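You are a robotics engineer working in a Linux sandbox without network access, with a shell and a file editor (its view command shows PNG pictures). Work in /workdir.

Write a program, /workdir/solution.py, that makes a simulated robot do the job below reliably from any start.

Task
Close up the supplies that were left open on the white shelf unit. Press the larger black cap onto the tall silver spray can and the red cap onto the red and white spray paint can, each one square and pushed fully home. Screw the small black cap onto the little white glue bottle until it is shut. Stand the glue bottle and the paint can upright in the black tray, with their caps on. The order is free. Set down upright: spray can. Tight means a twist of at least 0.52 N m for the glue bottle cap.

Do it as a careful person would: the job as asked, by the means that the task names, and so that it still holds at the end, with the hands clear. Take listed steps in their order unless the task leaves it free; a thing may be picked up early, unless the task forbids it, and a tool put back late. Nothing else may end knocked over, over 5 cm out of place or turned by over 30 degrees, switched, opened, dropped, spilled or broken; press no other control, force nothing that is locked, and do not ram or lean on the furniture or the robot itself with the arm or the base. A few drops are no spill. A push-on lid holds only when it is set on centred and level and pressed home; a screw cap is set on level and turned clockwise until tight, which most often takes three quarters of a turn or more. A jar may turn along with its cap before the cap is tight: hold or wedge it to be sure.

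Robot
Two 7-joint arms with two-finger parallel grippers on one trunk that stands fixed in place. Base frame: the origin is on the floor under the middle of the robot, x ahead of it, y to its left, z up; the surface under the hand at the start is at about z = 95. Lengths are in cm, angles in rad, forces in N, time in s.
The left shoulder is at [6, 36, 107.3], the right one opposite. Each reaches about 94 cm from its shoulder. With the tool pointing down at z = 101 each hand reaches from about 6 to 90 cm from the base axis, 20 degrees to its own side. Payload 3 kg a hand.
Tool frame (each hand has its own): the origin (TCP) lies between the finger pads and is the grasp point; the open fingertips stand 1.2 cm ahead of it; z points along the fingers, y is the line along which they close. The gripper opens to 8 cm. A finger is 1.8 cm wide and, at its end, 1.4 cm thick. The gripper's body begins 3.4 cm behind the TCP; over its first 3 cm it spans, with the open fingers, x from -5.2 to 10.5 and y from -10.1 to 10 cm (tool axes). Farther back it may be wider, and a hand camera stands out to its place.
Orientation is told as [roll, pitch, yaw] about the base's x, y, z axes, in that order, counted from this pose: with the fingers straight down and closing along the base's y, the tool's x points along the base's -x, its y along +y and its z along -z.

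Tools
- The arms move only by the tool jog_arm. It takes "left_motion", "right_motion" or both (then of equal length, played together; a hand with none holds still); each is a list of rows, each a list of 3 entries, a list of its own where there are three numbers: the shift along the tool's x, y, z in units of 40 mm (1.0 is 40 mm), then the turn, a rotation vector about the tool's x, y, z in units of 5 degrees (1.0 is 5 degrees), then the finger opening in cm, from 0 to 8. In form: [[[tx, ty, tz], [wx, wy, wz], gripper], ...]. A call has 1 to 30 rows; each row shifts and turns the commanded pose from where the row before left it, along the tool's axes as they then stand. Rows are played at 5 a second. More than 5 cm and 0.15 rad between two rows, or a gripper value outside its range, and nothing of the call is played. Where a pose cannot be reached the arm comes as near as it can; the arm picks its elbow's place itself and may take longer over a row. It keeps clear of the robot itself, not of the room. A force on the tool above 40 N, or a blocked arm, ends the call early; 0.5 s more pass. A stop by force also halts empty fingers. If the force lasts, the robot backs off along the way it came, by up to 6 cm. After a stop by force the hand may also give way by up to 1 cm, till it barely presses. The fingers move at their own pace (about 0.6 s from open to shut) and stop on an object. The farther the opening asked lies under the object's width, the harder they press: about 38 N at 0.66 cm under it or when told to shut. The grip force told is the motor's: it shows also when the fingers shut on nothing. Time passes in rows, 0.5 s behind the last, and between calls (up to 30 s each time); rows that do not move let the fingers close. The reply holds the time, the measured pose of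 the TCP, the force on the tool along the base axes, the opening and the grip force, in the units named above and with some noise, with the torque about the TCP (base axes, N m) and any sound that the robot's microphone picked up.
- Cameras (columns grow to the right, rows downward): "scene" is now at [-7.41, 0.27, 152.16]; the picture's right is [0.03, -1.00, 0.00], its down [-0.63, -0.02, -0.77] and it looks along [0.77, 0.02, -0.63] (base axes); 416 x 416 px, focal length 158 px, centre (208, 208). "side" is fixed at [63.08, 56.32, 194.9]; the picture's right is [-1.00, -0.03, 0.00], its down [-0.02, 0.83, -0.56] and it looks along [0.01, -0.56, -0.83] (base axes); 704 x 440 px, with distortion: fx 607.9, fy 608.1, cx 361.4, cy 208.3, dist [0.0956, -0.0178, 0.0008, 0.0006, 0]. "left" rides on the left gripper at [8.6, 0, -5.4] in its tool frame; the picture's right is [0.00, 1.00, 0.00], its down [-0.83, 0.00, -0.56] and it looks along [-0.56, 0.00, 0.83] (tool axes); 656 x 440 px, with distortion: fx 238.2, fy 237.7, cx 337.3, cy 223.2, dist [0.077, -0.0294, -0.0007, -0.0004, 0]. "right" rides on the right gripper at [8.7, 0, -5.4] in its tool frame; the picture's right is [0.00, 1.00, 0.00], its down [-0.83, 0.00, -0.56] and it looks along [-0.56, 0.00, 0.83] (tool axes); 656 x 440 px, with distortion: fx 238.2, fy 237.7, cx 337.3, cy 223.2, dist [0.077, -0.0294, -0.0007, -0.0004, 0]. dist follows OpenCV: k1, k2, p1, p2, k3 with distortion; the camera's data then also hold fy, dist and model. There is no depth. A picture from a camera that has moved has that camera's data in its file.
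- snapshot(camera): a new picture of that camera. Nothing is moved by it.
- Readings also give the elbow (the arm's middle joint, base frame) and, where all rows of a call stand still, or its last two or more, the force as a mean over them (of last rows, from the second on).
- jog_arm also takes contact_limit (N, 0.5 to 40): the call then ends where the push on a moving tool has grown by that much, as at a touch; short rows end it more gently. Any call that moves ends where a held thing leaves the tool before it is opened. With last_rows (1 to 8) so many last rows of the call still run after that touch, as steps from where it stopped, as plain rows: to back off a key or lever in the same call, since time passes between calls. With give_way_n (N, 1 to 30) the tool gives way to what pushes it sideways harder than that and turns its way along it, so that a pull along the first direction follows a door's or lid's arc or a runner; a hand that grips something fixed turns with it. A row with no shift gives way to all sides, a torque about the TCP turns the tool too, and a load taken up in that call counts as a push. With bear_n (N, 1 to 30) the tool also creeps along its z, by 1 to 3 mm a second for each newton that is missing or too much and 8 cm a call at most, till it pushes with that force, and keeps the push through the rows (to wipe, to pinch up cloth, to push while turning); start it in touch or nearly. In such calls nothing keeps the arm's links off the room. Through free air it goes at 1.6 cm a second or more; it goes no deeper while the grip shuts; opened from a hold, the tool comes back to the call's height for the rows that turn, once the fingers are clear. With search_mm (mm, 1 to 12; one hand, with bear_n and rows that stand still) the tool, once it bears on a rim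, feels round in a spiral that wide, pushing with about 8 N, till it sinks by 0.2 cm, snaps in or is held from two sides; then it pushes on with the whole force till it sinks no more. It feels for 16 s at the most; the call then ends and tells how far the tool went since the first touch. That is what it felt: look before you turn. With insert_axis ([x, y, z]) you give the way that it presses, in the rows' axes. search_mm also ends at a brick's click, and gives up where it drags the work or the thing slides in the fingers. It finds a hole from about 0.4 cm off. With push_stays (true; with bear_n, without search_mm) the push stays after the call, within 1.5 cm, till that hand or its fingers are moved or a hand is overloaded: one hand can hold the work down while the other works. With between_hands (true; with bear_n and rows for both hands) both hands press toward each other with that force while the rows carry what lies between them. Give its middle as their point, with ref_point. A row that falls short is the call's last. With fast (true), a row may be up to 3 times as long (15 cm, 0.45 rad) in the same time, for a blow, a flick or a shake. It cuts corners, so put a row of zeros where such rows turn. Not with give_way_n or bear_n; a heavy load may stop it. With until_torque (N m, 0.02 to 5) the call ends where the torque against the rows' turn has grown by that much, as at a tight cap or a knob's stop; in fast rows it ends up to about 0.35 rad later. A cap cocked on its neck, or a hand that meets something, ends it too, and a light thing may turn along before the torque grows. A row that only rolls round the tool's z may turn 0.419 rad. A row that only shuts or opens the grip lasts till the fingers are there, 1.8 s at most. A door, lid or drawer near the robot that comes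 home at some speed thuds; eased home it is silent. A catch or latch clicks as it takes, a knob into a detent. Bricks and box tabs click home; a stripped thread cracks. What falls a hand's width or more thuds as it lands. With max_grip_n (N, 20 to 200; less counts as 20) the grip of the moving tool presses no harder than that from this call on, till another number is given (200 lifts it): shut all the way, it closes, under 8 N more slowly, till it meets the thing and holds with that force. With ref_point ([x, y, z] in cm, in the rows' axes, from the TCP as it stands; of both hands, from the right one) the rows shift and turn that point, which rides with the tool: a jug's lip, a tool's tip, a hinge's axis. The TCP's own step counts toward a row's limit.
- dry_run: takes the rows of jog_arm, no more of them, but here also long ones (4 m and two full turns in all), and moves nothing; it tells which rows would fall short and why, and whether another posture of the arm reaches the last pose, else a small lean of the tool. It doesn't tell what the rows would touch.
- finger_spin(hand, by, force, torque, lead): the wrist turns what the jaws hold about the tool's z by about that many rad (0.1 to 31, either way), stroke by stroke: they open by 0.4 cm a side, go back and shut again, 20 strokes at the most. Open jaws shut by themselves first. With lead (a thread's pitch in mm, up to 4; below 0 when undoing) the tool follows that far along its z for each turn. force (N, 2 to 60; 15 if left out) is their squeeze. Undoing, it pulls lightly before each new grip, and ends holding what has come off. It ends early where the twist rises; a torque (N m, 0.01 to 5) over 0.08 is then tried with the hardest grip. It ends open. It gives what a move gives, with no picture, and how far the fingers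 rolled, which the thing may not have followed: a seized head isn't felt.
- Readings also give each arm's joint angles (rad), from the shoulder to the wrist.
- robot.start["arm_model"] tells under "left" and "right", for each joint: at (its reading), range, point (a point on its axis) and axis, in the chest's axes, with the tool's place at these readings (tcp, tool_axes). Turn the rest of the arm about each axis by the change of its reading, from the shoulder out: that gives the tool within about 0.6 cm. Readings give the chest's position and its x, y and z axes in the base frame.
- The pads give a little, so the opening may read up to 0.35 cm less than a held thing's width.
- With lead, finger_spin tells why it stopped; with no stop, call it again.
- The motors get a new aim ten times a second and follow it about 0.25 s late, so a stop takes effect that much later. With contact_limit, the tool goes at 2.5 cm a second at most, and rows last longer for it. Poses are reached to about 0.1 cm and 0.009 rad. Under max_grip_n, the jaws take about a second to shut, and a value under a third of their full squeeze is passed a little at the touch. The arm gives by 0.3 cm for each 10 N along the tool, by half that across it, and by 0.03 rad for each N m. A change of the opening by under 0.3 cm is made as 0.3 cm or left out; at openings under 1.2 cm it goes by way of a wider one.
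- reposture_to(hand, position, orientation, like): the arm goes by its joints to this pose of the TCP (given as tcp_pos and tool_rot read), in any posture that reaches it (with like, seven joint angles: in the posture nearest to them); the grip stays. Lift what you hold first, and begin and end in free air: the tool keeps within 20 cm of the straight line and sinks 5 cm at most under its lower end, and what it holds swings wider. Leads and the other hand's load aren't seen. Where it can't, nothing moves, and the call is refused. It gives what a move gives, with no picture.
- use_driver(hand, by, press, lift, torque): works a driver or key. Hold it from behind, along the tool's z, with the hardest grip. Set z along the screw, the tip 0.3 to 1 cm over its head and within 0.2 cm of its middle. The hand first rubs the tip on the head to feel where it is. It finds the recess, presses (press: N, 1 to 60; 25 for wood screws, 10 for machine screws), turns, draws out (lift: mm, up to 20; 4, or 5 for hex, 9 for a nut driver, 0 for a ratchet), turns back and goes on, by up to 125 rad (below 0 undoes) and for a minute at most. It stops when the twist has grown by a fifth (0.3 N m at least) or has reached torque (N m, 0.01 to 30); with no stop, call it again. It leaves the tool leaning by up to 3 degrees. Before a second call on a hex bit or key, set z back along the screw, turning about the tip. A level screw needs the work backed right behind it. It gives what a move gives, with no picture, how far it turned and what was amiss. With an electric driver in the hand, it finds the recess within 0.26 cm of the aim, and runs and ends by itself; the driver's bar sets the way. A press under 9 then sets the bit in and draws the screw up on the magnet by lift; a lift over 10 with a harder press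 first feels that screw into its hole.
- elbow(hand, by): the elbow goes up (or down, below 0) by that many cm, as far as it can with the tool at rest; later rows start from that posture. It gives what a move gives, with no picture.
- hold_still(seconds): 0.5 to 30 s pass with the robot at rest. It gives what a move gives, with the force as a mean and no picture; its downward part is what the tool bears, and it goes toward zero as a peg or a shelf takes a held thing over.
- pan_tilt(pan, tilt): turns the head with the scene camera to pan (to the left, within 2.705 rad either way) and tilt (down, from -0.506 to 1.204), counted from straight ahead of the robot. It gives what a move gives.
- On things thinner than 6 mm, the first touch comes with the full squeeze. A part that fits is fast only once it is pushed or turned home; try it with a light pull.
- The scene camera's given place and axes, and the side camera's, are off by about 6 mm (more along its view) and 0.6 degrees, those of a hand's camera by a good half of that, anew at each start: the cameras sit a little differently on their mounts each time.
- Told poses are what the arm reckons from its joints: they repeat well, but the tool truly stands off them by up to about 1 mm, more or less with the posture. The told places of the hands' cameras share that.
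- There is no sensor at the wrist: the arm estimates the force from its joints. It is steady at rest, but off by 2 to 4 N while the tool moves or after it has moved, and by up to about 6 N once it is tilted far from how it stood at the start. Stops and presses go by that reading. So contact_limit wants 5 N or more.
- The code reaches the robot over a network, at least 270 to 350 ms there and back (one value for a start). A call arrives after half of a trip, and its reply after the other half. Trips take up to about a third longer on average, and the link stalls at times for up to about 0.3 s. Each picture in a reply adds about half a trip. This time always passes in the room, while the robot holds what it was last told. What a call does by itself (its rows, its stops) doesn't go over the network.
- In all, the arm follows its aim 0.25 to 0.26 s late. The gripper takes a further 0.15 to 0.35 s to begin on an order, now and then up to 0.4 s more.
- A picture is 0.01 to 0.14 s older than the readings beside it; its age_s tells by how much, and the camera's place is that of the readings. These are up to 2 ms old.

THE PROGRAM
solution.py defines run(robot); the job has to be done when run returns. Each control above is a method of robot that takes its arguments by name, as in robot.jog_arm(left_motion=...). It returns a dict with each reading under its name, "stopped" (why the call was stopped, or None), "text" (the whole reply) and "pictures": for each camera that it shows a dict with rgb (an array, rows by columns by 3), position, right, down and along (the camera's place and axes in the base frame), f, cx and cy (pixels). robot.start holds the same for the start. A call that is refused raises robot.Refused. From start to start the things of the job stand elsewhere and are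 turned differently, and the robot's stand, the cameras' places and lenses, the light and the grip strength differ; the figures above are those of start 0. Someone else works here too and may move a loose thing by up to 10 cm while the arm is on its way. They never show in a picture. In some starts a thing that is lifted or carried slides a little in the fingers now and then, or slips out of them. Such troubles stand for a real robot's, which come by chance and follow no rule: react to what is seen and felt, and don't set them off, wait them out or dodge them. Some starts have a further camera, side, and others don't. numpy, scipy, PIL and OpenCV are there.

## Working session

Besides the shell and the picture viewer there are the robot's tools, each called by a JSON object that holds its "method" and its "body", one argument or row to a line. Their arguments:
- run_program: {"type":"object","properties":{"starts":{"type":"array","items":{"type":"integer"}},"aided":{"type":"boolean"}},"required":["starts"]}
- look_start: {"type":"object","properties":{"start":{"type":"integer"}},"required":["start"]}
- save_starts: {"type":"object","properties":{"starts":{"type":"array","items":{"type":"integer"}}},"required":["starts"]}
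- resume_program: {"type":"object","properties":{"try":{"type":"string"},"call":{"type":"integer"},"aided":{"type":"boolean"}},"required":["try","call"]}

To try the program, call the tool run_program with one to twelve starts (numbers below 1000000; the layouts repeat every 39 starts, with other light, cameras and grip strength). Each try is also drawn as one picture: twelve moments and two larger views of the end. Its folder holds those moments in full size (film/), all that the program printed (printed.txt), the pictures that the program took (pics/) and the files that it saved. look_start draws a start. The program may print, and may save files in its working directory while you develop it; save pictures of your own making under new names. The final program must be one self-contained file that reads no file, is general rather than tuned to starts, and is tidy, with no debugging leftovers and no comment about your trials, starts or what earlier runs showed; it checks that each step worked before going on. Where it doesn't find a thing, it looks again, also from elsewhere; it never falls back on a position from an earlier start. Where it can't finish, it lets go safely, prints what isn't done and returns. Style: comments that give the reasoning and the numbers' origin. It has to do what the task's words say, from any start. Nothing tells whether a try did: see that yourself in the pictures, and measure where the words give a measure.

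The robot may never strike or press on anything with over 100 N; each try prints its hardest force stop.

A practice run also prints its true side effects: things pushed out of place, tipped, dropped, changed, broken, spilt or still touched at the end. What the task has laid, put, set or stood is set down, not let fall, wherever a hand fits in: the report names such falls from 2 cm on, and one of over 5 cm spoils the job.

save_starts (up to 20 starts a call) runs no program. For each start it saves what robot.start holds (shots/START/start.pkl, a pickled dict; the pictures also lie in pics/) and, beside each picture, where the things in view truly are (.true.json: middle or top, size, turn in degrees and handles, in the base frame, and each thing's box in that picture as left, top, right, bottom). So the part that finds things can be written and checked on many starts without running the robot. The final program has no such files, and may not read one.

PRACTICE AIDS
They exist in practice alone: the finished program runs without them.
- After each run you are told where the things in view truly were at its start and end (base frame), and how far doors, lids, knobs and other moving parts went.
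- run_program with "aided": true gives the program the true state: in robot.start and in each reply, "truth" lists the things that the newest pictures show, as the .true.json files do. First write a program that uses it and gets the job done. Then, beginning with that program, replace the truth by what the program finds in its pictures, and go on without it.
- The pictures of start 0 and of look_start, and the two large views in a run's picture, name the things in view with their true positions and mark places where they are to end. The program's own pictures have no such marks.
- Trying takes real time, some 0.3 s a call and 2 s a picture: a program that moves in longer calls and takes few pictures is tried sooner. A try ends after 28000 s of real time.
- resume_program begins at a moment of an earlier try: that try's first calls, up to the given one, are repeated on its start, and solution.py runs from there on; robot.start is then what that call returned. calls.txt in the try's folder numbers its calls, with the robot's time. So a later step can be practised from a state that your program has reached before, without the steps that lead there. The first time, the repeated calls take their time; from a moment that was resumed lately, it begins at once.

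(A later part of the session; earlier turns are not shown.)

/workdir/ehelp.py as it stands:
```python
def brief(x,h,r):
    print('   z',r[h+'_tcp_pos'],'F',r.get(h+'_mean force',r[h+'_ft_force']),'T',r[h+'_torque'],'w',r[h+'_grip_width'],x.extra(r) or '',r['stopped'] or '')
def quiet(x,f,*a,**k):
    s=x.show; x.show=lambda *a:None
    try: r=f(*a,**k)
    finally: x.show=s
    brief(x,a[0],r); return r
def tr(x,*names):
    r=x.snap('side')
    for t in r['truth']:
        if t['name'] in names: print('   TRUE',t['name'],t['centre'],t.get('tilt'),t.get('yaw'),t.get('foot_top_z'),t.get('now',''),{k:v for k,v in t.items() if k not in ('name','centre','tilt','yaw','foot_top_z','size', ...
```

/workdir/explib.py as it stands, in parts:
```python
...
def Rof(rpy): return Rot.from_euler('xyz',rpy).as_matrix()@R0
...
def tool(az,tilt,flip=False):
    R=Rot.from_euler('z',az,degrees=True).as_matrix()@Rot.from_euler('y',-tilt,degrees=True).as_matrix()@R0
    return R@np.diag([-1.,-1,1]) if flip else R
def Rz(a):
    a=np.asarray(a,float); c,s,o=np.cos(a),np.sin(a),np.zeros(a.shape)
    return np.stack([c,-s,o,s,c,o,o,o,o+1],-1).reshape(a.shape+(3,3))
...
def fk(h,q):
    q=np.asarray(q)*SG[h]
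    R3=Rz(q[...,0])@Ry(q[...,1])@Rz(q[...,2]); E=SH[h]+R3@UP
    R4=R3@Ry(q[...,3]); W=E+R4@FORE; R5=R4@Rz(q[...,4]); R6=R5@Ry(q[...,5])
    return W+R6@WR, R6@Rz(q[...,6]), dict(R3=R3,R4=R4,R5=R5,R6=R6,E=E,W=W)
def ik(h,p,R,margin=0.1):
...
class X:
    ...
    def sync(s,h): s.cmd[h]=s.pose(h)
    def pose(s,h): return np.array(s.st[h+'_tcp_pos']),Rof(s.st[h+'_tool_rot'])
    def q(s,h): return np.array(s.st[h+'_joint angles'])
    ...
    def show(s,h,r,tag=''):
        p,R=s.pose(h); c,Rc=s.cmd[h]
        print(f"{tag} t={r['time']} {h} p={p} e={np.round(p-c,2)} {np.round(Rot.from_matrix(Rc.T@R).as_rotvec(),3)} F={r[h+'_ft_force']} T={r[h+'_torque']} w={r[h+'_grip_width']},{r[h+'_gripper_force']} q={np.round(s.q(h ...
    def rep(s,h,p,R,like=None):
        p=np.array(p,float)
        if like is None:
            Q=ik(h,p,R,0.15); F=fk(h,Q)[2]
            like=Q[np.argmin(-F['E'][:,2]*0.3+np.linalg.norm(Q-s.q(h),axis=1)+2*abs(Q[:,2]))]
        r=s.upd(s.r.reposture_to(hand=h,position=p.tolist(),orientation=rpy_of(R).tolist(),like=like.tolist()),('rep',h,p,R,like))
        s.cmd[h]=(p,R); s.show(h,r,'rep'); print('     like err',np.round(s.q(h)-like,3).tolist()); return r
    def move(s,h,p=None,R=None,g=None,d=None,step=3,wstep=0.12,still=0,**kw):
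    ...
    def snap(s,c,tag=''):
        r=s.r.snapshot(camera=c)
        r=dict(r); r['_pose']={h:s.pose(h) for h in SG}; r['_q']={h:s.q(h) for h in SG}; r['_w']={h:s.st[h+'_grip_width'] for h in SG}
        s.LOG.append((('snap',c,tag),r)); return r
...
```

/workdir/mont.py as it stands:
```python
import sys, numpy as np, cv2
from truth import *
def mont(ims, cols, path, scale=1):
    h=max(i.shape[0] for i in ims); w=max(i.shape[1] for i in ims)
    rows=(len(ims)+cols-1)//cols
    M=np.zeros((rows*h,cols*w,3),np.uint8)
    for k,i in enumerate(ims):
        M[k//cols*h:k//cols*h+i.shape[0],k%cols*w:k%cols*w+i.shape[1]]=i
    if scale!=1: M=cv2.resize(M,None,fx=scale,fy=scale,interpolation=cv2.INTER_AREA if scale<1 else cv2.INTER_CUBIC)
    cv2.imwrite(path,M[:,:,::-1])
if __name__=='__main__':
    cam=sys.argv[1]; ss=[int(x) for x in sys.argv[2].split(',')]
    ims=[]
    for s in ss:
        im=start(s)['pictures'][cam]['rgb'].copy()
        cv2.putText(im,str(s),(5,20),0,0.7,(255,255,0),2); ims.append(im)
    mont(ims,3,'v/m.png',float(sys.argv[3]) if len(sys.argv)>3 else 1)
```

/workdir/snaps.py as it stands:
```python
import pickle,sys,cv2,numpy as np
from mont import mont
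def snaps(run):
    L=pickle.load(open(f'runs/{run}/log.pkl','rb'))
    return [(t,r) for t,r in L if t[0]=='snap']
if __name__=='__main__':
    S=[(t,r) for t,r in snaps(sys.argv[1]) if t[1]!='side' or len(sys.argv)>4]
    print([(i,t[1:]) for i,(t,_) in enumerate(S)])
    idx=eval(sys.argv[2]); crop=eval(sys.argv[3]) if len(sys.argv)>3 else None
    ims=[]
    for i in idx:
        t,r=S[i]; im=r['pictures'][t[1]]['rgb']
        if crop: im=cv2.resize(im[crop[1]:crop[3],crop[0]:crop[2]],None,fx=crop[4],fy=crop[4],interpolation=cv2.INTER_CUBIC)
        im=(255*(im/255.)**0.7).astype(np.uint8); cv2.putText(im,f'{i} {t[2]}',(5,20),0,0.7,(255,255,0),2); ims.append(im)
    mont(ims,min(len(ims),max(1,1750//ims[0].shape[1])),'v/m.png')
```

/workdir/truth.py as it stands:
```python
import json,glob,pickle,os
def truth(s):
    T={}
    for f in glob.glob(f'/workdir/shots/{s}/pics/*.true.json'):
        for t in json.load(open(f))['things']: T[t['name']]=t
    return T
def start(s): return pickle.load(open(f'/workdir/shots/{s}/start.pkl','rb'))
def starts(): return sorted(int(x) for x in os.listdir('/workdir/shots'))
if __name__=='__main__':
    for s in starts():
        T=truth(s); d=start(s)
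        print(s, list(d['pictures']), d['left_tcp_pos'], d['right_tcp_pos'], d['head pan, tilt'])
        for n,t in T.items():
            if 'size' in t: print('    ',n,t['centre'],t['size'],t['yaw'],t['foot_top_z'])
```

{"method": "resume_program", "body": {
  "try": "005_start0",
  "call": 90,
  "aided": true
}}

```text
start 0: the program ran to its end; ended at 209 s after 27 calls; force stops 1, the hardest at 51 N; side effects: none; picture: runs/006_start0/film.png
truly, at the start (base frame, cm): hair spray can middle [72.5, 17.5, 108.1], turned 52.0 degrees; spray can middle [74.4, -4.8, 103.9], turned 125.0 degrees; glue bottle middle [55.6, 3.2, 100.3], turned 170.0 degrees; black tray middle [91.4, 3.7, 98.5], turned 45.0 degrees; hair spray button middle [72.5, 17.5, 122.5], slid to -0.0 (shut 0.0, open 0.4)
truly, at the end (base frame, cm): hair spray can middle [72.4, 17.5, 108.2], turned 51.0 degrees; spray can middle [74.4, -4.8, 103.9], turned 125.0 degrees; glue bottle middle [55.8, 3.2, 100.3], turned 147.0 degrees; black tray middle [91.4, 3.7, 98.5], turned 45.0 degrees; glue bottle cap middle [55.8, 3.2, 105.4], turned 170.0 degrees; lid middle [47.5, 7.9, 97.6], turned -45.0 degrees; hair spray button middle [72.4, 17.5, 122.5], slid to -0.0 (shut 0.0, open 0.4); hair spray cap middle [72.4, 17.5, 123.0], turned -47.0 degrees; hanging socket bar middle [52.7, 75.3, 124.5], turned -105.0 degrees; delta printer plug middle [49.9, 76.0, 115.9], turned -105.0 degrees
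truly, parts that move: hair spray button slides from 0 (shut) to 4 (open) mm: -0 at the start, -0 to -0 on the way, -0 at the end
.67, 3.21, 107.21] F [1.79, 0.31, 7.86] T [0.0, -0.23, 0.11] w 3.65  
   TRUE glue bottle [55.8, 3.2, 100.4] 0 159.0 [95.0, 105.7]  
   TRUE glue bottle cap [55.7, 3.2, 106.5] 1 -56.0 [105.7, 107.3]  
   z [55.55, 3.2, 106.25] F [0.14, -0.47, 0.49] T [-0.07, 0.15, 0.05] w 3.65  
   z [55.65, 3.18, 106.25] F [-0.23, -0.49, 7.99] T [-0.2, 0.08, 0.07] w 3.65  
   z [55.67, 3.16, 106.24] F [0.48, -0.39, 8.14] T [-0.4, 0.04, 0.13] w 3.65  
   TRUE glue bottle [55.7, 3.2, 100.4] 0 149.0 [95.0, 105.7]  
   TRUE glue bottle cap [55.7, 3.2, 105.5] 0 -91.0 [104.7, 106.3]  
   z [55.68, 3.15, 106.23] F [-0.39, -1.79, 7.04] T [0.15, 0.02, 0.06] w 3.65  
   z [55.7, 3.19, 106.22] F [1.48, -1.04, 8.43] T [-0.05, 0.11, 0.01] w 3.65  
   z [55.71, 3.15, 106.21] F [2.07, -0.99, 7.85] T [-0.21, 0.15, 0.03] w 3.65  
   TRUE glue bottle [55.7, 3.2, 100.4] 0 146.0 [95.0, 105.7]  
   TRUE glue bottle cap [55.7, 3.2, 105.5] 0 -125.0 [104.7, 106.3]  
   z [55.72, 3.16, 106.2] F [-0.39, -2.22, 8.09] T [-0.21, -0.08, 0.02] w 3.65  
   z [55.71, 3.15, 106.19] F [0.83, -1.09, 8.29] T [-0.2, -0.09, -0.09] w 3.65  
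   z [55.72, 3.15, 106.18] F [0.88, -0.98, 8.43] T [-0.21, -0.06, -0.12] w 3.65  
   TRUE glue bottle [55.7, 3.2, 100.4] 0 138.0 [95.0, 105.7]  
   TRUE glue bottle cap [55.7, 3.2, 105.5] 0 -160.0 [104.7, 106.3]  
   z [55.69, 3.18, 106.17] F [-0.1, -0.63, 7.6] T [-0.12, -0.02, 0.09] w 3.65  
   z [55.7, 3.15, 106.16] F [0.05, -1.98, 7.83] T [-0.04, 0.01, -0.01] w 3.65  
   z [55.69, 3.13, 106.14] F [1.22, -1.85, 7.57] T [-0.16, 0.04, -0.02] w 3.65  
   TRUE glue bottle [55.7, 3.2, 100.4] 0 130.0 [95.0, 105.7]  
   TRUE glue bottle cap [55.7, 3.2, 105.4] 0 166.0 [104.6, 106.3]  
   z [55.7, 3.11, 106.13] F [1.3, -1.65, 7.09] T [-0.32, 0.01, -0.07] w 3.65  
finger_spin t=189.7 right p=[ 55.65   3.22 106.13] e=[-0.05  0.11  0.  ] [-0.003 -0.004 -2.227] F=[0.3, -0.2, 0.7] T=[0.09, 0.01, 0.01] w=5.66,0.1 q=[0.64, 0.26, 0.04, 1.75, -0.01, 1.13, -0.32]  ['fingers rolled: 3.002', 'strokes: 3']
   TRUE glue bottle [55.7, 3.3, 100.3] 0 -41.0 [95.0, 105.7]  
   TRUE glue bottle cap [55.7, 3.3, 105.4] 0 -18.0 [104.6, 106.2]  
finger_spin t=208.4 right p=[ 55.66   3.04 106.13] e=[ 0.01 -0.18  0.  ] [-0.003 -0.007  0.912] F=[-0.6, -1.3, 0.5] T=[-0.07, -0.07, 0.17] w=5.6,0.0 q=[0.66, 0.26, 0.01, 1.76, -0.0, 1.12, 0.58]  ['fingers rolled: 3.002', 'strokes: 3']
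   TRUE glue bottle [55.8, 3.2, 100.3] 0 147.0 [95.0, 105.7]  
   TRUE glue bottle cap [55.8, 3.2, 105.4] 0 170.0 [104.6, 106.2]
```

```bash
cd /workdir; tail -3 runs/006_start0/calls.txt; python3 - <<'E'
from explib import *
for z in (112,118,124):
  for p in ([55,0],[60,0],[50,-5],[60,-10]):
    row=[]
    for az in (-110,-90,-70,-50,-30,-10):
        Q=ik('left',np.array(p+[z],float),tool(az,90),0.25)
        if len(Q):
            F=fk('left',Q)[2]; k=np.argmax(F['E'][:,2]); row.append(f"{az}:{F['E'][k,2]:.0f}/{F['W'][k,2]:.0f}")
    print(z,p,row)
E
cat > e.py <<'E'
def exp(x):
    L,Rr='left','right'
    x.move(Rr,None,tool(90,0)); x.move(Rr,g=0,max_grip_n=60)
    for F in (15,30):
      for k in range(4):
        p,R=x.cmd[Rr]
        r=quiet(x,x.move,Rr,None,R@Rz(0.12),still=2,bear_n=F)
      tr(x,'glue bottle cap','glue bottle')
    x.move(Rr,d=[0,0,3],still=3); tr(x,'glue bottle cap','glue bottle')
    x.move(Rr,[55,-5,130],tool(30,0),still=3); tr(x,'glue bottle cap','glue bottle'); x.snap(Rr,'held')
    # the left camera looks at the right hand from the side
    for az,d in ((-60,22),(-60,14)):
        R=tool(az,60); c=np.array([55,-5,136])-d*np.array([np.cos(np.radians(az)),np.sin(np.radians(az)),0])
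        x.rep(L,c-R@np.array([8.6,0,-5.4])-(0 if d>20 else 0)*R[:,2],R) if d>20 else None
    x.snap(L,'hand y')
    x.move(Rr,None,tool(120,0)); x.snap(L,'hand -x')
    x.move(Rr,None,tool(30,0)); x.move(Rr,None,tool(-50,0)); x.snap(L,'hand +x')
    x.move(Rr,None,tool(30,0))
    x.snap('scene'); x.snap('side')
E
cat explib.py ehelp.py e.py > solution.py
```

```text
115 208.4 s finger_spin
116 208.7 s snapshot
117 209.2 s snapshot
112 [55, 0] ['-110:135/118', '-90:138/118', '-70:139/119', '-10:137/121']
112 [60, 0] ['-110:133/117', '-90:136/118', '-70:138/119', '-10:136/121']
112 [50, -5] ['-110:136/118', '-90:139/118', '-70:139/119', '-10:132/121']
112 [60, -10] ['-110:131/117', '-90:134/118', '-70:136/119', '-10:129/121']
118 [55, 0] ['-110:136/123', '-90:139/123', '-70:140/124', '-10:135/127']
118 [60, 0] ['-110:134/122', '-90:137/123', '-70:139/124', '-50:139/126', '-10:136/127']
118 [50, -5] ['-110:138/123', '-90:139/124', '-70:140/125', '-10:130/127']
118 [60, -10] ['-110:132/122', '-90:136/123', '-70:137/124', '-10:127/127']
124 [55, 0] ['-110:137/128', '-90:139/128', '-70:140/129', '-50:140/132', '-10:134/133']
124 [60, 0] ['-110:135/127', '-90:138/128', '-70:139/129', '-50:140/131', '-10:135/133']
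124 [50, -5] ['-110:138/128', '-90:140/129', '-70:140/130', '-30:128/126', '-10:130/126']
124 [60, -10] ['-110:133/127', '-90:137/128', '-70:138/130', '-10:129/126']
```

{"method": "resume_program", "body": {
  "try": "006_start0",
  "call": 115,
  "aided": true
}}

```text
start 0: the program ran to its end; ended at 251 s after 27 calls; force stops 0; side effects: ledge bottle/cap is still touched; picture: runs/007_start0/film.png
truly, at the start (base frame, cm): hair spray can middle [72.5, 17.5, 108.1], turned 52.0 degrees; spray can middle [74.4, -4.8, 103.9], turned 125.0 degrees; glue bottle middle [55.6, 3.2, 100.3], turned 170.0 degrees; black tray middle [91.4, 3.7, 98.5], turned 45.0 degrees; hair spray button middle [72.5, 17.5, 122.5], slid to -0.0 (shut 0.0, open 0.4)
truly, at the end (base frame, cm): hair spray can middle [72.4, 17.5, 108.2], turned 51.0 degrees; spray can middle [74.4, -4.8, 103.9], turned 125.0 degrees; glue bottle middle [55.0, -4.9, 122.7], turned 139.0 degrees; black tray middle [91.4, 3.7, 98.5], turned 45.0 degrees; glue bottle cap middle [55.2, -4.8, 127.7], turned 110.0 degrees; hair spray cap middle [72.4, 17.5, 123.0], turned -47.0 degrees; lid middle [47.5, 7.9, 97.6], turned -45.0 degrees
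truly, parts that move: hair spray button slides from 0 (shut) to 4 (open) mm: -0 at the start, -0 to -0 on the way, -0 at the end
.01, 0.0] w 3.65  
   z [55.72, 3.12, 106.07] F [-1.12, -1.49, 15.58] T [-0.17, 0.26, -0.11] w 3.65  
   z [55.67, 3.13, 106.07] F [-0.53, -1.38, 15.96] T [-0.01, 0.02, 0.13] w 3.65  
   z [55.7, 3.09, 106.06] F [0.87, -0.82, 13.94] T [0.08, 0.16, -0.09] w 3.65  
   TRUE glue bottle [55.7, 3.1, 100.4] 0 145.0 [95.0, 105.7]  
   TRUE glue bottle cap [55.7, 3.1, 105.4] 1 143.0 [104.6, 106.2]  
   z [55.77, 3.11, 106.03] F [-1.45, -3.99, 27.56] T [0.21, 0.28, 0.04] w 3.65  
   z [55.76, 3.1, 106.0] F [-1.59, -3.45, 30.82] T [-0.08, 0.16, -0.02] w 3.65  
   z [55.76, 3.11, 105.99] F [0.29, -3.98, 30.02] T [-0.22, 0.12, -0.01] w 3.65  
   z [55.77, 3.12, 105.98] F [-0.83, -4.39, 30.04] T [-0.04, -0.1, -0.18] w 3.65  
   TRUE glue bottle [55.8, 3.2, 100.4] 0 145.0 [95.0, 105.7]  
   TRUE glue bottle cap [55.8, 3.2, 105.4] 0 115.0 [104.6, 106.2]  
jog t=228.4 right p=[ 55.68   3.13 107.21] e=[-0.09  0.01 -1.77] [-0.004  0.016  0.001] F=[0.6, -0.6, -1.3] T=[0.02, 0.02, -0.08] w=3.65,37.7 q=[0.59, 0.26, 0.09, 1.73, -0.02, 1.16, 0.07]  
   TRUE glue bottle [55.6, 3.1, 101.5] 1 145.0 [96.2, 106.9]  
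   TRUE glue bottle cap [55.7, 3.1, 106.6] 1 115.0 [105.7, 107.4]  
jog t=231.8 right p=[ 55.17  -4.83 128.31] e=[ 0.17  0.17 -1.69] [ 0.     0.019 -0.003] F=[0.5, -0.4, -1.2] T=[-0.01, 0.14, -0.17] w=3.65,37.9 q=[0.52, 0.13, 0.05, 1.35, -0.0, 1.68, 0.04]  
   TRUE glue bottle [55.0, -4.9, 122.7] 2 140.0 [117.2, 128.1]  
   TRUE glue bottle cap [55.1, -4.8, 127.7] 2 110.0 [126.8, 128.6]  
rep t=235.2 left p=[ 48.46   6.26 140.72] e=[-0.03 -0.02 -0.03] [-0.002 -0.002 -0.   ] F=[-1.2, -1.3, 1.2] T=[0.28, 0.26, -0.24] w=7.97,0.0 q=[0.51, -0.51, 0.01, 2.11, 0.74, 0.7, -0.89]  
     like err [0.006, -0.002, -0.004, 0.003, 0.0, -0.006, -0.0]
jog t=239.4 right p=[ 55.22  -4.77 128.32] e=[ 0.22  0.23 -1.68] [-0.021  0.003  0.008] F=[0.5, 0.3, -0.6] T=[0.07, 0.25, -0.1] w=3.65,37.9 q=[0.44, 0.14, 0.14, 1.35, -0.02, 1.68, -1.51]  
jog t=243.5 right p=[ 55.24  -4.77 128.3 ] e=[ 0.24  0.23 -1.7 ] [-0.004  0.019  0.002] F=[-0.5, -0.2, -0.5] T=[-0.12, 0.0, 0.04] w=3.65,38.1 q=[0.49, 0.13, 0.08, 1.35, -0.0, 1.68, 0.05]  
jog t=246.7 right p=[ 55.23  -4.78 128.34] e=[ 0.23  0.22 -1.66] [ 0.021  0.002 -0.004] F=[0.2, -0.4, 0.0] T=[0.13, 0.15, 0.13] w=3.65,38.8 q=[0.54, 0.14, 0.03, 1.34, -0.0, 1.68, 1.44]  
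jog t=250.3 right p=[ 55.21  -4.79 128.37] e=[ 0.21  0.21 -1.63] [0.002 0.019 0.006] F=[0.9, -0.2, 0.0] T=[0.04, 0.02, -0.05] w=3.65,37.8 q=[0.47, 0.13, 0.1, 1.35, -0.02, 1.68, 0.06]
```

```bash
cd /workdir
python3 snaps.py 007_start0 "range(4)" "(120,0,560,440,1.9)"
```

```text
[(0, ('right', 'held')), (1, ('left', 'hand y')), (2, ('left', 'hand -x')), (3, ('left', 'hand +x')), (4, ('scene', ''))]
```

View /workdir/v/m.png

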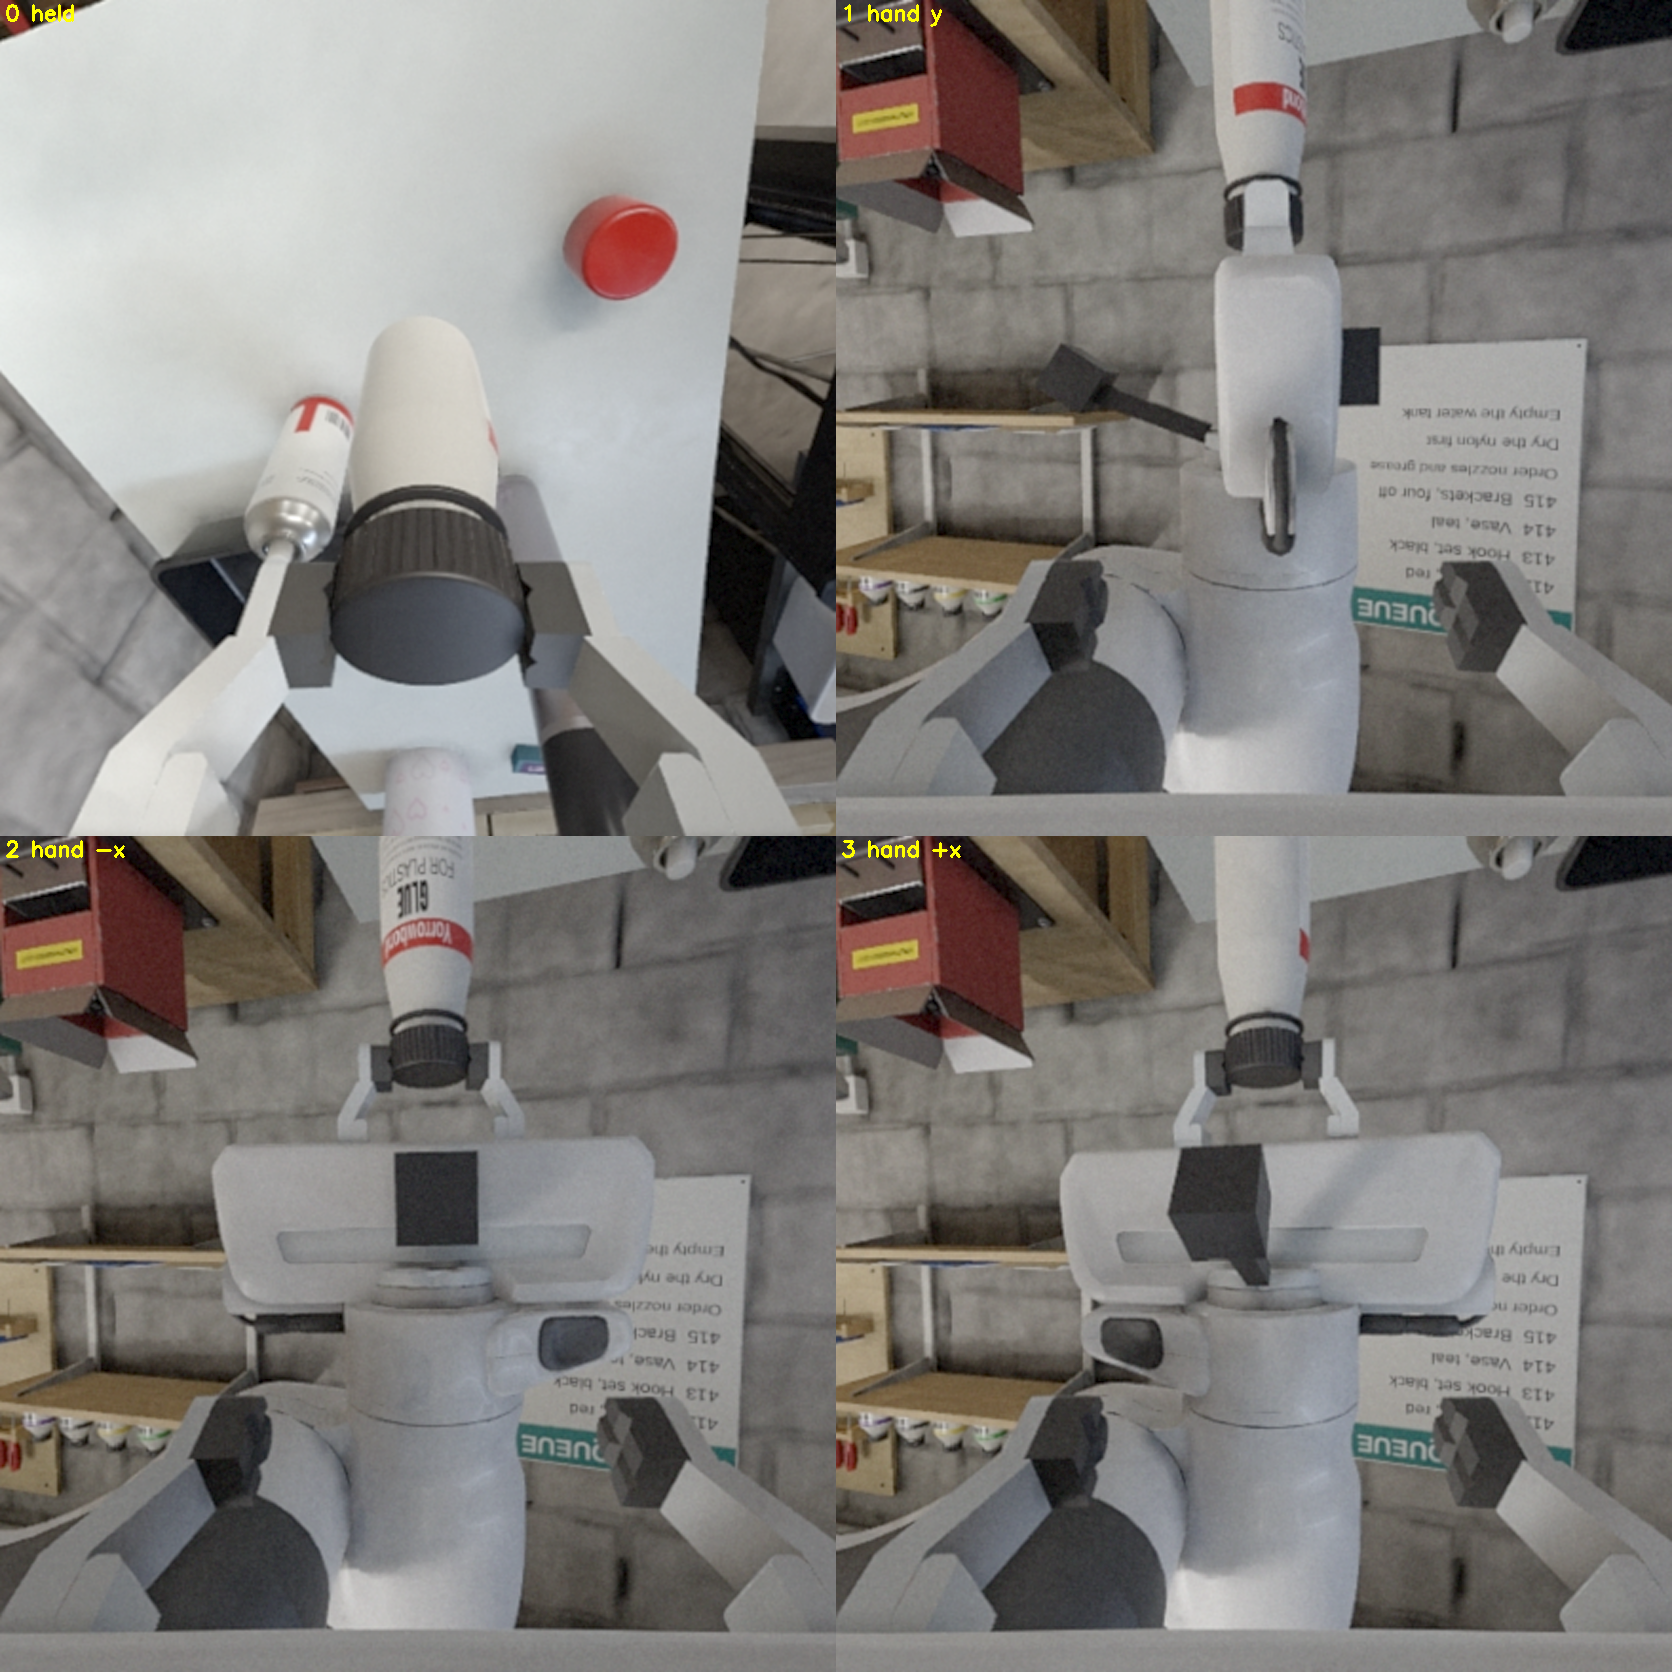

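```bash
cd /workdir; cat > cam.py <<'E'
import numpy as np, cv2
def K(p): return np.array([[p['f'],0,p['cx']],[0,p.get('fy',p['f']),p['cy']],[0,0,1.]])
def Rc(p): return np.stack([p['right'],p['down'],p['along']],1)
def rays(p,uv):
    n=cv2.undistortPoints(np.array(uv,float).reshape(-1,1,2),K(p),np.array(p.get('dist',np.zeros(5)))).reshape(-1,2)
    return np.c_[n,np.ones(len(n))]@Rc(p).T
def proj(p,X):
    c=(np.array(X,float).reshape(-1,3)-p['position'])@Rc(p)
    return cv2.projectPoints(c,np.zeros(3),np.zeros(3),K(p),np.array(p.get('dist',np.zeros(5))))[0].reshape(-1,2)
def onplane(p,uv,o,n):
    d=rays(p,uv); t=((np.array(o)-p['position'])@n)/(d@n); return p['position']+d*t[:,None]
E
python3 - <<'E'
from cam import *
from snaps import snaps
S=[(t,r) for t,r in snaps('007_start0') if t[1]!='side']
def m(i,pts,ax,val):
    t,r=S[i]; p=r['pictures']['left']; P,R=r['_pose']['right']
    uv=(np.array(pts,float)-[836*(i%2),836*(i//2)])/1.9+[120,0]
    return np.round((onplane(p,uv,P+R[:,ax]*val,R[:,ax])-P)@R,1).tolist()
t,r=S[1]; P,R=r['_pose']['right']; print((r['pictures']['left']['position']-P)@R)
print('cube',m(1,[(1060,345),(1113,370),(1088,410),(1037,388)],1,1.2))
print('stalk',m(1,[(1208,435)],1,0))
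print('box',m(1,[(1380,328),(1380,404)],1,1.5))
print('l7',m(1,[(1182,460),(1357,460),(1182,580),(1195,735),(1358,735)],1,0))
print('hand end',m(1,[(1216,270),(1340,270),(1230,256),(1222,490),(1335,485),(1280,552)],1,9.5))
print('box',m(2,[(395,1152),(478,1152),(478,1246),(397,1246)],0,-5.2))
print('hand',m(2,[(213,1165),(655,1160),(230,1147),(635,1137),(620,1300),(228,1310)],0,-2))
print('fing',m(2,[(338,1135),(524,1130),(360,1045),(500,1043)],0,-0.9))
print('bump',m(2,[(632,1335),(560,1305),(560,1380)],0,-6.5))
print('bump',m(3,[(1085,1335),(1140,1305),(1140,1380)],0,6.5))
print('cube',m(3,[(1170,1212),(1270,1212)],0,10.5))
print('bottle',m(2,[(383,930),(473,930),(385,965),(472,965),(395,1010),(465,1010),(390,1025),(468,1025),(389,1065),(470,1065)],0,0))
E
```

```text
[ 0.29391895 21.85057742 -7.52577424]
cube [[8.7, 1.2, -5.4], [6.4, 1.2, -6.6], [7.7, 1.2, -8.3], [9.8, 1.2, -7.3]]
stalk [[2.4, 0.0, -9.7]]
box [[-5.5, 1.5, -5.0], [-5.5, 1.5, -8.3]]
l7 [[3.7, 0.0, -10.9], [-4.8, 0.0, -11.1], [3.8, 0.0, -16.9], [3.4, 0.0, -24.7], [-4.7, 0.0, -24.8]]
hand end [[1.1, 9.5, -4.4], [-2.1, 9.5, -4.5], [0.8, 9.5, -4.0], [1.1, 9.5, -10.3], [-2.0, 9.5, -10.2], [-0.4, 9.5, -12.1]]
box [[-5.2, 1.0, -4.9], [-5.2, -2.0, -4.9], [-5.2, -1.9, -8.3], [-5.2, 1.0, -8.3]]
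hand [[-2.0, 8.8, -4.8], [-2.0, -9.9, -5.0], [-2.0, 8.1, -4.1], [-2.0, -9.1, -4.0], [-2.0, -8.6, -11.0], [-2.0, 8.5, -11.0]]
fing [[-0.9, 3.7, -3.4], [-0.9, -4.7, -3.4], [-0.9, 2.6, 0.4], [-0.9, -3.6, 0.4]]
bump [[-6.5, -6.9, -11.4], [-6.5, -4.5, -10.4], [-6.5, -4.5, -13.0]]
bump [[6.5, -5.4, -11.4], [6.5, -3.2, -10.3], [6.5, -3.3, -13.0]]
cube [[10.5, -0.6, -7.1], [10.5, 2.0, -7.2]]
bottle [[0.0, 1.4, 5.6], [-0.0, -2.6, 5.5], [-0.0, 1.4, 4.1], [0.0, -2.5, 4.1], [0.0, 1.0, 2.3], [-0.0, -2.2, 2.2], [-0.0, 1.2, 1.6], [-0.0, -2.3, 1.6], [-0.0, 1.3, -0.1], [-0.0, -2.4, -0.2]]
```

```bash
cd /workdir
tail -2 runs/007_start0/calls.txt; python3 - <<'E'
from truth import *
from explib import *
for s in range(0,40,3):
    d=start(s); o=[]
    for h in ('left','right'):
        p=d['pictures'][h]; R=Rof(d[h+'_tool_rot'])
        o+=[np.round((p['position']-d[h+'_tcp_pos'])@R,1).tolist(),np.round(p['along']@R,2).tolist(),p['f'],p['rgb'].shape[:2]]
    print(s,*o,d['pictures']['scene']['f'],d['pictures']['scene']['position'],d['chest position'])
E
cat > e.py <<'E'
def exp(x):
    L,Rr='left','right'
    x.g[Rr]=0
    x.move(L,d=[-3,12,0])
    R=tool(-90,90)
    p=np.array([55.05,-4.85,120.7])
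    x.rep(L,[50,20,135],tool(-90,60))
    x.rep(L,p+[0,12,0],R); x.snap(L,'pre'); x.snap('side')
    x.move(L,p,step=1.5); x.snap(L,'at'); x.snap(Rr,'at')
    x.move(L,g=0,max_grip_n=200); x.snap(L,'shut'); x.show(Rr,x.st); tr(x,'glue bottle cap','glue bottle')
    x.move(Rr,g=0,max_grip_n=200)
    x.move(Rr,g=5.5); x.move(Rr,None,tool(90,0)); x.move(Rr,g=0)
    for k in range(30):
        p,R=x.cmd[Rr]
        r=quiet(x,x.move,Rr,None,R@Rz(0.1),still=2)
        print('        L',r[L+'_torque'],r[L+'_ft_force'],'roll',r[Rr+'_tool_rot'][2])
        if k%3==0: tr(x,'glue bottle cap','glue bottle')
    x.snap(Rr,'end')
E
cat explib.py ehelp.py e.py > solution.py
```

```text
141 250.7 s snapshot
142 251.2 s snapshot
0 [8.6, -0.0, -5.3] [-0.56, -0.0, 0.83] 238.2 (440, 656) [8.7, -0.0, -5.2] [-0.56, -0.0, 0.83] 238.2 (440, 656) 157.9 [ -7.41   0.27 152.16] [0.01, -0.01, 107.3]
3 [8.6, -0.1, -5.3] [-0.56, -0.0, 0.83] 238.2 (440, 656) [8.7, -0.0, -5.2] [-0.56, -0.0, 0.83] 238.2 (440, 656) 209.6 [ -7.52  -0.98 152.01] [0.01, -0.01, 107.32]
6 [8.6, -0.0, -5.3] [-0.56, -0.0, 0.83] 238.2 (440, 656) [8.7, -0.0, -5.2] [-0.56, -0.0, 0.83] 238.2 (440, 656) 157.2 [ -7.71  -1.29 151.71] [0.01, -0.0, 107.31]
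9 [8.6, 0.0, -5.3] [-0.56, 0.0, 0.83] 238.2 (440, 656) [8.7, -0.1, -5.3] [-0.56, 0.0, 0.83] 238.2 (440, 656) 169.8 [-7.1400e+00  1.2000e-01  1.5278e+02] [-0.01, 0.0, 107.32]
12 [8.7, 0.1, -5.3] [-0.56, -0.0, 0.83] 238.2 (440, 656) [8.6, 0.0, -5.2] [-0.56, 0.0, 0.83] 238.2 (440, 656) 196.1 [ -7.04   0.57 153.14] [0.02, 0.01, 107.3]
15 [8.6, 0.0, -5.3] [-0.56, 0.0, 0.83] 238.2 (440, 656) [8.6, -0.0, -5.3] [-0.56, 0.0, 0.83] 238.2 (440, 656) 181.0 [ -7.28   0.51 152.47] [0.02, -0.0, 107.3]
18 [8.7, 0.1, -5.2] [-0.56, 0.0, 0.83] 238.2 (440, 656) [8.7, -0.1, -5.3] [-0.56, -0.0, 0.83] 238.2 (440, 656) 160.9 [ -7.08  -1.57 153.36] [0.0, 0.02, 107.3]
21 [8.6, 0.0, -5.3] [-0.56, -0.0, 0.83] 238.2 (440, 656) [8.7, -0.1, -5.3] [-0.56, 0.0, 0.83] 238.2 (440, 656) 201.7 [ -7.33   0.55 152.35] [-0.0, -0.0, 107.29]
24 [8.7, -0.1, -5.3] [-0.56, -0.0, 0.83] 238.2 (440, 656) [8.6, 0.1, -5.2] [-0.56, -0.0, 0.83] 238.2 (440, 656) 173.6 [ -7.09   0.31 152.93] [-0.0, 0.0, 107.29]
27 [8.7, -0.1, -5.3] [-0.56, -0.0, 0.83] 238.2 (440, 656) [8.6, 0.1, -5.2] [-0.56, -0.0, 0.83] 238.2 (440, 656) 184.5 [ -7.23  -1.59 152.9 ] [0.0, 0.02, 107.31]
30 [8.5, -0.1, -5.2] [-0.56, -0.0, 0.83] 238.2 (440, 656) [8.8, 0.0, -5.2] [-0.56, -0.0, 0.83] 238.2 (440, 656) 172.5 [ -7.36  -0.8  152.33] [-0.01, 0.01, 107.28]
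33 [8.7, -0.0, -5.3] [-0.56, -0.0, 0.83] 238.2 (440, 656) [8.6, 0.1, -5.2] [-0.56, -0.0, 0.83] 238.2 (440, 656) 199.9 [ -6.89  -0.27 153.55] [-0.01, 0.01, 107.31]
36 [8.6, -0.1, -5.3] [-0.56, -0.0, 0.83] 238.2 (440, 656) [8.7, 0.0, -5.3] [-0.56, -0.0, 0.83] 238.2 (440, 656) 195.4 [-6.670e+00 -3.000e-02  1.545e+02] [-0.0, 0.01, 107.31]
39 [8.6, 0.0, -5.3] [-0.56, 0.0, 0.83] 238.2 (440, 656) [8.7, -0.1, -5.3] [-0.56, 0.0, 0.83] 238.2 (440, 656) 176.1 [ -6.84   1.64 154.3 ] [-0.01, 0.01, 107.31]
```

{"method": "resume_program", "body": {
  "try": "007_start0",
  "call": 140,
  "aided": true
}}

```text
start 0: the program ran to its end; ended at 318 s after 56 calls; force stops 0; side effects: ledge bottle is still touched; ledge bottle/cap is still touched; picture: runs/008_start0/film.png
truly, at the start (base frame, cm): hair spray can middle [72.5, 17.5, 108.1], turned 52.0 degrees; spray can middle [74.4, -4.8, 103.9], turned 125.0 degrees; glue bottle middle [55.6, 3.2, 100.3], turned 170.0 degrees; black tray middle [91.4, 3.7, 98.5], turned 45.0 degrees; hair spray button middle [72.5, 17.5, 122.5], slid to -0.0 (shut 0.0, open 0.4)
truly, at the end (base frame, cm): hair spray can middle [72.4, 17.5, 108.2], turned 51.0 degrees; spray can middle [74.4, -4.8, 103.9], turned 125.0 degrees; glue bottle middle [55.1, -4.9, 122.7], turned 118.0 degrees; black tray middle [91.4, 3.7, 98.5], turned 45.0 degrees; glue bottle cap middle [55.1, -4.8, 127.6], turned -18.0 degrees; lid middle [47.5, 7.9, 97.6], turned -45.0 degrees; hair spray cap middle [72.4, 17.5, 123.0], turned -47.0 degrees
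truly, parts that move: hair spray button slides from 0 (shut) to 4 (open) mm: -0 at the start, -0 to -0 on the way, -0 at the end
8, 128.4]  
   z [55.23, -4.81, 128.25] F [-1.3, -2.38, 0.66] T [-0.18, -0.15, 0.35] w 3.65  
        L [0.68, 0.3, -0.84] [0.8, 0.5, 3.9] roll -0.11
   z [55.24, -4.79, 128.29] F [1.9, -1.52, 0.95] T [-0.09, -0.11, 0.48] w 3.65  
        L [0.55, 0.11, -0.91] [-1.2, 0.5, 3.4] roll -0.211
   z [55.18, -4.84, 128.29] F [0.85, -2.47, 0.3] T [-0.16, -0.05, 0.51] w 3.65  
        L [0.5, 0.05, -1.05] [-0.4, 0.6, 4.1] roll -0.309
   TRUE glue bottle [55.0, -4.8, 122.7] 1 133.0 [117.3, 128.1]  
   TRUE glue bottle cap [55.0, -4.8, 127.6] 0 7.0 [126.8, 128.4]  
   z [55.22, -4.75, 128.3] F [0.85, -1.98, 0.28] T [0.02, -0.03, 0.62] w 3.65  
        L [0.46, 0.15, -1.1] [-0.3, -1.3, 3.7] roll -0.401
   z [55.22, -4.8, 128.3] F [-0.04, -1.06, -0.36] T [-0.27, -0.05, 0.55] w 3.65  
        L [0.52, 0.13, -0.97] [0.3, -0.7, 3.5] roll -0.508
   z [55.23, -4.83, 128.26] F [0.45, -2.64, -0.07] T [-0.17, -0.14, 0.66] w 3.65  
        L [0.49, 0.17, -1.19] [0.2, 0.6, 3.5] roll -0.608
   TRUE glue bottle [55.1, -4.7, 122.7] 1 118.0 [117.3, 128.1]  
   TRUE glue bottle cap [55.1, -4.7, 127.6] 1 -8.0 [126.8, 128.4]  
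   z [55.24, -4.9, 128.29] F [1.26, -2.99, 0.51] T [-0.1, 0.15, 0.77] w 3.65  
        L [0.54, 0.22, -1.38] [0.1, -0.3, 4.1] roll -0.704
   z [55.22, -4.89, 128.31] F [0.13, -3.55, 0.41] T [-0.11, -0.21, 0.95] w 3.65  
        L [0.19, 0.03, -1.54] [0.4, 0.4, 4.6] roll -0.799
   z [55.23, -4.9, 128.31] F [1.32, -2.6, 0.62] T [-0.19, 0.09, 0.78] w 3.68  
        L [0.32, 0.16, -1.36] [1.0, 0.2, 4.0] roll -0.902
   TRUE glue bottle [55.1, -4.7, 122.7] 1 118.0 [117.3, 128.1]  
   TRUE glue bottle cap [55.1, -4.7, 127.6] 1 -18.0 [126.8, 128.5]  
   z [55.19, -4.85, 128.3] F [-0.82, -2.32, 1.06] T [-0.04, 0.12, 0.56] w 3.68  
        L [0.46, 0.27, -1.09] [2.4, -1.1, 2.8] roll -1.007
   z [55.16, -4.77, 128.32] F [-1.79, -2.35, 0.68] T [-0.33, 0.27, 0.62] w 3.65  
        L [0.43, 0.22, -1.33] [3.3, -0.5, 2.8] roll -1.108
   z [55.16, -4.8, 128.33] F [-1.35, -2.4, 0.18] T [-0.18, -0.04, 0.75] w 3.65  
        L [0.35, 0.31, -1.33] [2.7, -0.5, 3.0] roll -1.203
   TRUE glue bottle [55.1, -4.7, 122.7] 1 118.0 [117.3, 128.1]  
   TRUE glue bottle cap [55.1, -4.7, 127.6] 1 -18.0 [126.8, 128.4]  
   z [55.14, -4.69, 128.33] F [-3.37, -2.15, 1.16] T [0.13, 0.06, 0.78] w 3.65  
        L [0.26, 0.38, -1.52] [3.8, -1.3, 2.8] roll -1.295
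   z [55.12, -4.64, 128.32] F [-3.44, 0.82, -0.25] T [-0.07, -0.19, 0.7] w 3.68  
        L [0.47, 0.51, -1.32] [4.3, -2.5, 1.7] roll -1.403
```

```bash
cd /workdir; grep -v "like err" runs/008_start0/printed.txt | cut -c1-200 | head -12; grep -v "like err" runs/008_start0/printed.txt | python3 -c "
import sys,re
for l in sys.stdin:
    if l.startswith('   z'): T=re.search(r'T \[(.*?)\]',l).group(1).split(',')[2]; w=l.split(' w ')[1].strip()
    elif l.startswith('        L'): print('Tz',T,'L',l.split(']')[0].split(',')[-1],'roll',l.split()[-1],w)
    elif 'TRUE' in l: print('      ',l.strip()[:70])
"; python3 snaps.py 008_start0 "range(5)" "(120,0,560,440,0.78)"
```

```text
jog t=252.2 left p=[ 45.49  18.17 140.81] e=[ 0.01 -0.13  0.08] [ 0.002 -0.     0.001] F=[0.2, -1.3, 0.6] T=[0.22, 0.36, -0.33] w=7.97,0.1 q=[0.46, -0.74, -0.16, 2.24, 0.7, 0.9, -0.98]  
rep t=254.1 left p=[ 50.06  20.01 135.06] e=[0.06 0.01 0.06] [-0.    -0.002  0.003] F=[-0.4, -1.2, 2.6] T=[0.36, 0.27, -0.26] w=7.97,0.1 q=[0.08, -0.36, -0.1, 1.99, 1.01, 1.55, -1.63]  
solution.py:110: UserWarning: Gimbal lock detected. Setting third angle to zero since it is not possible to uniquely determine all angles.
  x.rep(L,p+[0,12,0],R); x.snap(L,'pre'); x.snap('side')
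rep t=256.2 left p=[ 55.07   7.15 120.72] e=[0.02 0.   0.02] [ 0. -0. -0.] F=[-0.4, -3.7, 1.4] T=[0.47, 0.23, -0.36] w=7.97,0.0 q=[-0.42, -0.1, 0.6, 2.22, 1.71, 1.46, -2.15]  
jog t=259.5 left p=[ 55.08  -4.84 120.67] e=[ 0.03  0.01 -0.03] [-0.002  0.002  0.001] F=[-1.7, -2.4, 2.0] T=[0.65, 0.21, -0.12] w=7.97,0.0 q=[-0.26, 0.04, 0.73, 2.08, 1.8, 1.16, -2.17]  
jog t=262.5 left p=[ 55.06  -4.82 120.65] e=[ 0.01  0.03 -0.05] [-0.002  0.003 -0.006] F=[-1.4, -1.9, 2.2] T=[0.7, 0.33, -0.11] w=3.94,31.3 q=[-0.26, 0.04, 0.73, 2.09, 1.8, 1.16, -2.16]  
 t=262.5 right p=[ 55.24  -4.79 128.34] e=[ 0.02  0.01 -0.04] [ 0.002 -0.002 -0.006] F=[-0.4, -0.9, -0.6] T=[0.06, -0.29, -0.07] w=3.65,38.6 q=[0.47, 0.13, 0.1, 1.35, -0.02, 1.68, 0.05]  
   TRUE glue bottle [55.1, -4.9, 122.7] 1 139.0 [117.3, 128.1]  
   TRUE glue bottle cap [55.2, -4.8, 127.7] 2 110.0 [126.8, 128.6]  
jog t=264.4 right p=[ 55.24  -4.79 128.34] e=[ 0.02  0.01 -0.04] [ 0.001 -0.    -0.006] F=[-0.6, -0.8, -0.6] T=[0.04, -0.28, -0.06] w=3.65,38.1 q=[0.47, 0.13, 0.1, 1.35, -0.02, 1.68, 0.05]  
jog t=265.6 right p=[ 55.25  -4.8  128.34] e=[ 0.03  0.   -0.04] [ 0.001 -0.    -0.006] F=[0.5, 0.0, 0.2] T=[0.0, -0.01, -0.06] w=5.54,0.2 q=[0.47, 0.13, 0.1, 1.35, -0.02, 1.68, 0.05]  
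       TRUE glue bottle [55.1, -4.9, 122.7] 1 139.0 [117.3, 128.1]
       TRUE glue bottle cap [55.2, -4.8, 127.7] 2 110.0 [126.8, 128.6]
Tz  -0.06 L  -0.2 roll 1.475 3.65
       TRUE glue bottle [55.1, -4.9, 122.7] 1 138.0 [117.3, 128.1]
       TRUE glue bottle cap [55.2, -4.8, 127.7] 1 105.0 [126.8, 128.5]
Tz  -0.05 L  -0.22 roll 1.375 3.65
Tz  0.0 L  -0.21 roll 1.276 3.65
Tz  -0.12 L  -0.38 roll 1.176 3.65
       TRUE glue bottle [55.1, -4.9, 122.7] 1 138.0 [117.3, 128.1]
       TRUE glue bottle cap [55.2, -4.8, 127.7] 1 87.0 [126.8, 128.5]
Tz  -0.04 L  -0.41 roll 1.073 3.65
Tz  0.05 L  -0.34 roll 0.976 3.65
Tz  0.01 L  -0.45 roll 0.876 3.65
       TRUE glue bottle [55.1, -4.9, 122.7] 1 138.0 [117.3, 128.1]
       TRUE glue bottle cap [55.2, -4.8, 127.7] 1 70.0 [126.8, 128.5]
Tz  0.02 L  -0.48 roll 0.777 3.65
Tz  -0.06 L  -0.41 roll 0.677 3.65
Tz  -0.18 L  -0.37 roll 0.574 3.65
       TRUE glue bottle [55.1, -4.8, 122.7] 1 138.0 [117.3, 128.1]
       TRUE glue bottle cap [55.2, -4.8, 127.7] 1 53.0 [126.8, 128.5]
Tz  -0.04 L  -0.35 roll 0.475 3.65
Tz  0.04 L  -0.4 roll 0.375 3.65
Tz  0.04 L  -0.36 roll 0.276 3.65
       TRUE glue bottle [55.1, -4.8, 122.7] 1 138.0 [117.3, 128.1]
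       TRUE glue bottle cap [55.2, -4.8, 127.6] 1 36.0 [126.8, 128.5]
Tz  -0.08 L  -0.4 roll 0.176 3.65
Tz  0.14 L  -0.55 roll 0.084 3.65
Tz  0.25 L  -0.76 roll -0.014 3.65
       TRUE glue bottle [55.1, -4.8, 122.7] 0 136.0 [117.3, 128.1]
       TRUE glue bottle cap [55.1, -4.8, 127.6] 1 20.0 [126.8, 128.4]
Tz  0.35 L  -0.84 roll -0.11 3.65
Tz  0.48 L  -0.91 roll -0.211 3.65
Tz  0.51 L  -1.05 roll -0.309 3.65
       TRUE glue bottle [55.0, -4.8, 122.7] 1 133.0 [117.3, 128.1]
       TRUE glue bottle cap [55.0, -4.8, 127.6] 0 7.0 [126.8, 128.4]
Tz  0.62 L  -1.1 roll -0.401 3.65
Tz  0.55 L  -0.97 roll -0.508 3.65
Tz  0.66 L  -1.19 roll -0.608 3.65
       TRUE glue bottle [55.1, -4.7, 122.7] 1 118.0 [117.3, 128.1]
       TRUE glue bottle cap [55.1, -4.7, 127.6] 1 -8.0 [126.8, 128.4]
Tz  0.77 L  -1.38 roll -0.704 3.65
Tz  0.95 L  -1.54 roll -0.799 3.65
Tz  0.78 L  -1.36 roll -0.902 3.68
       TRUE glue bottle [55.1, -4.7, 122.7] 1 118.0 [117.3, 128.1]
       TRUE glue bottle cap [55.1, -4.7, 127.6] 1 -18.0 [126.8, 128.5]
Tz  0.56 L  -1.09 roll -1.007 3.68
Tz  0.62 L  -1.33 roll -1.108 3.65
Tz  0.75 L  -1.33 roll -1.203 3.65
       TRUE glue bottle [55.1, -4.7, 122.7] 1 118.0 [117.3, 128.1]
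       TRUE glue bottle cap [55.1, -4.7, 127.6] 1 -18.0 [126.8, 128.4]
Tz  0.78 L  -1.52 roll -1.295 3.65
Tz  0.7 L  -1.32 roll -1.403 3.68
[(0, ('left', 'pre')), (1, ('left', 'at')), (2, ('right', 'at')), (3, ('left', 'shut')), (4, ('right', 'end'))]
```

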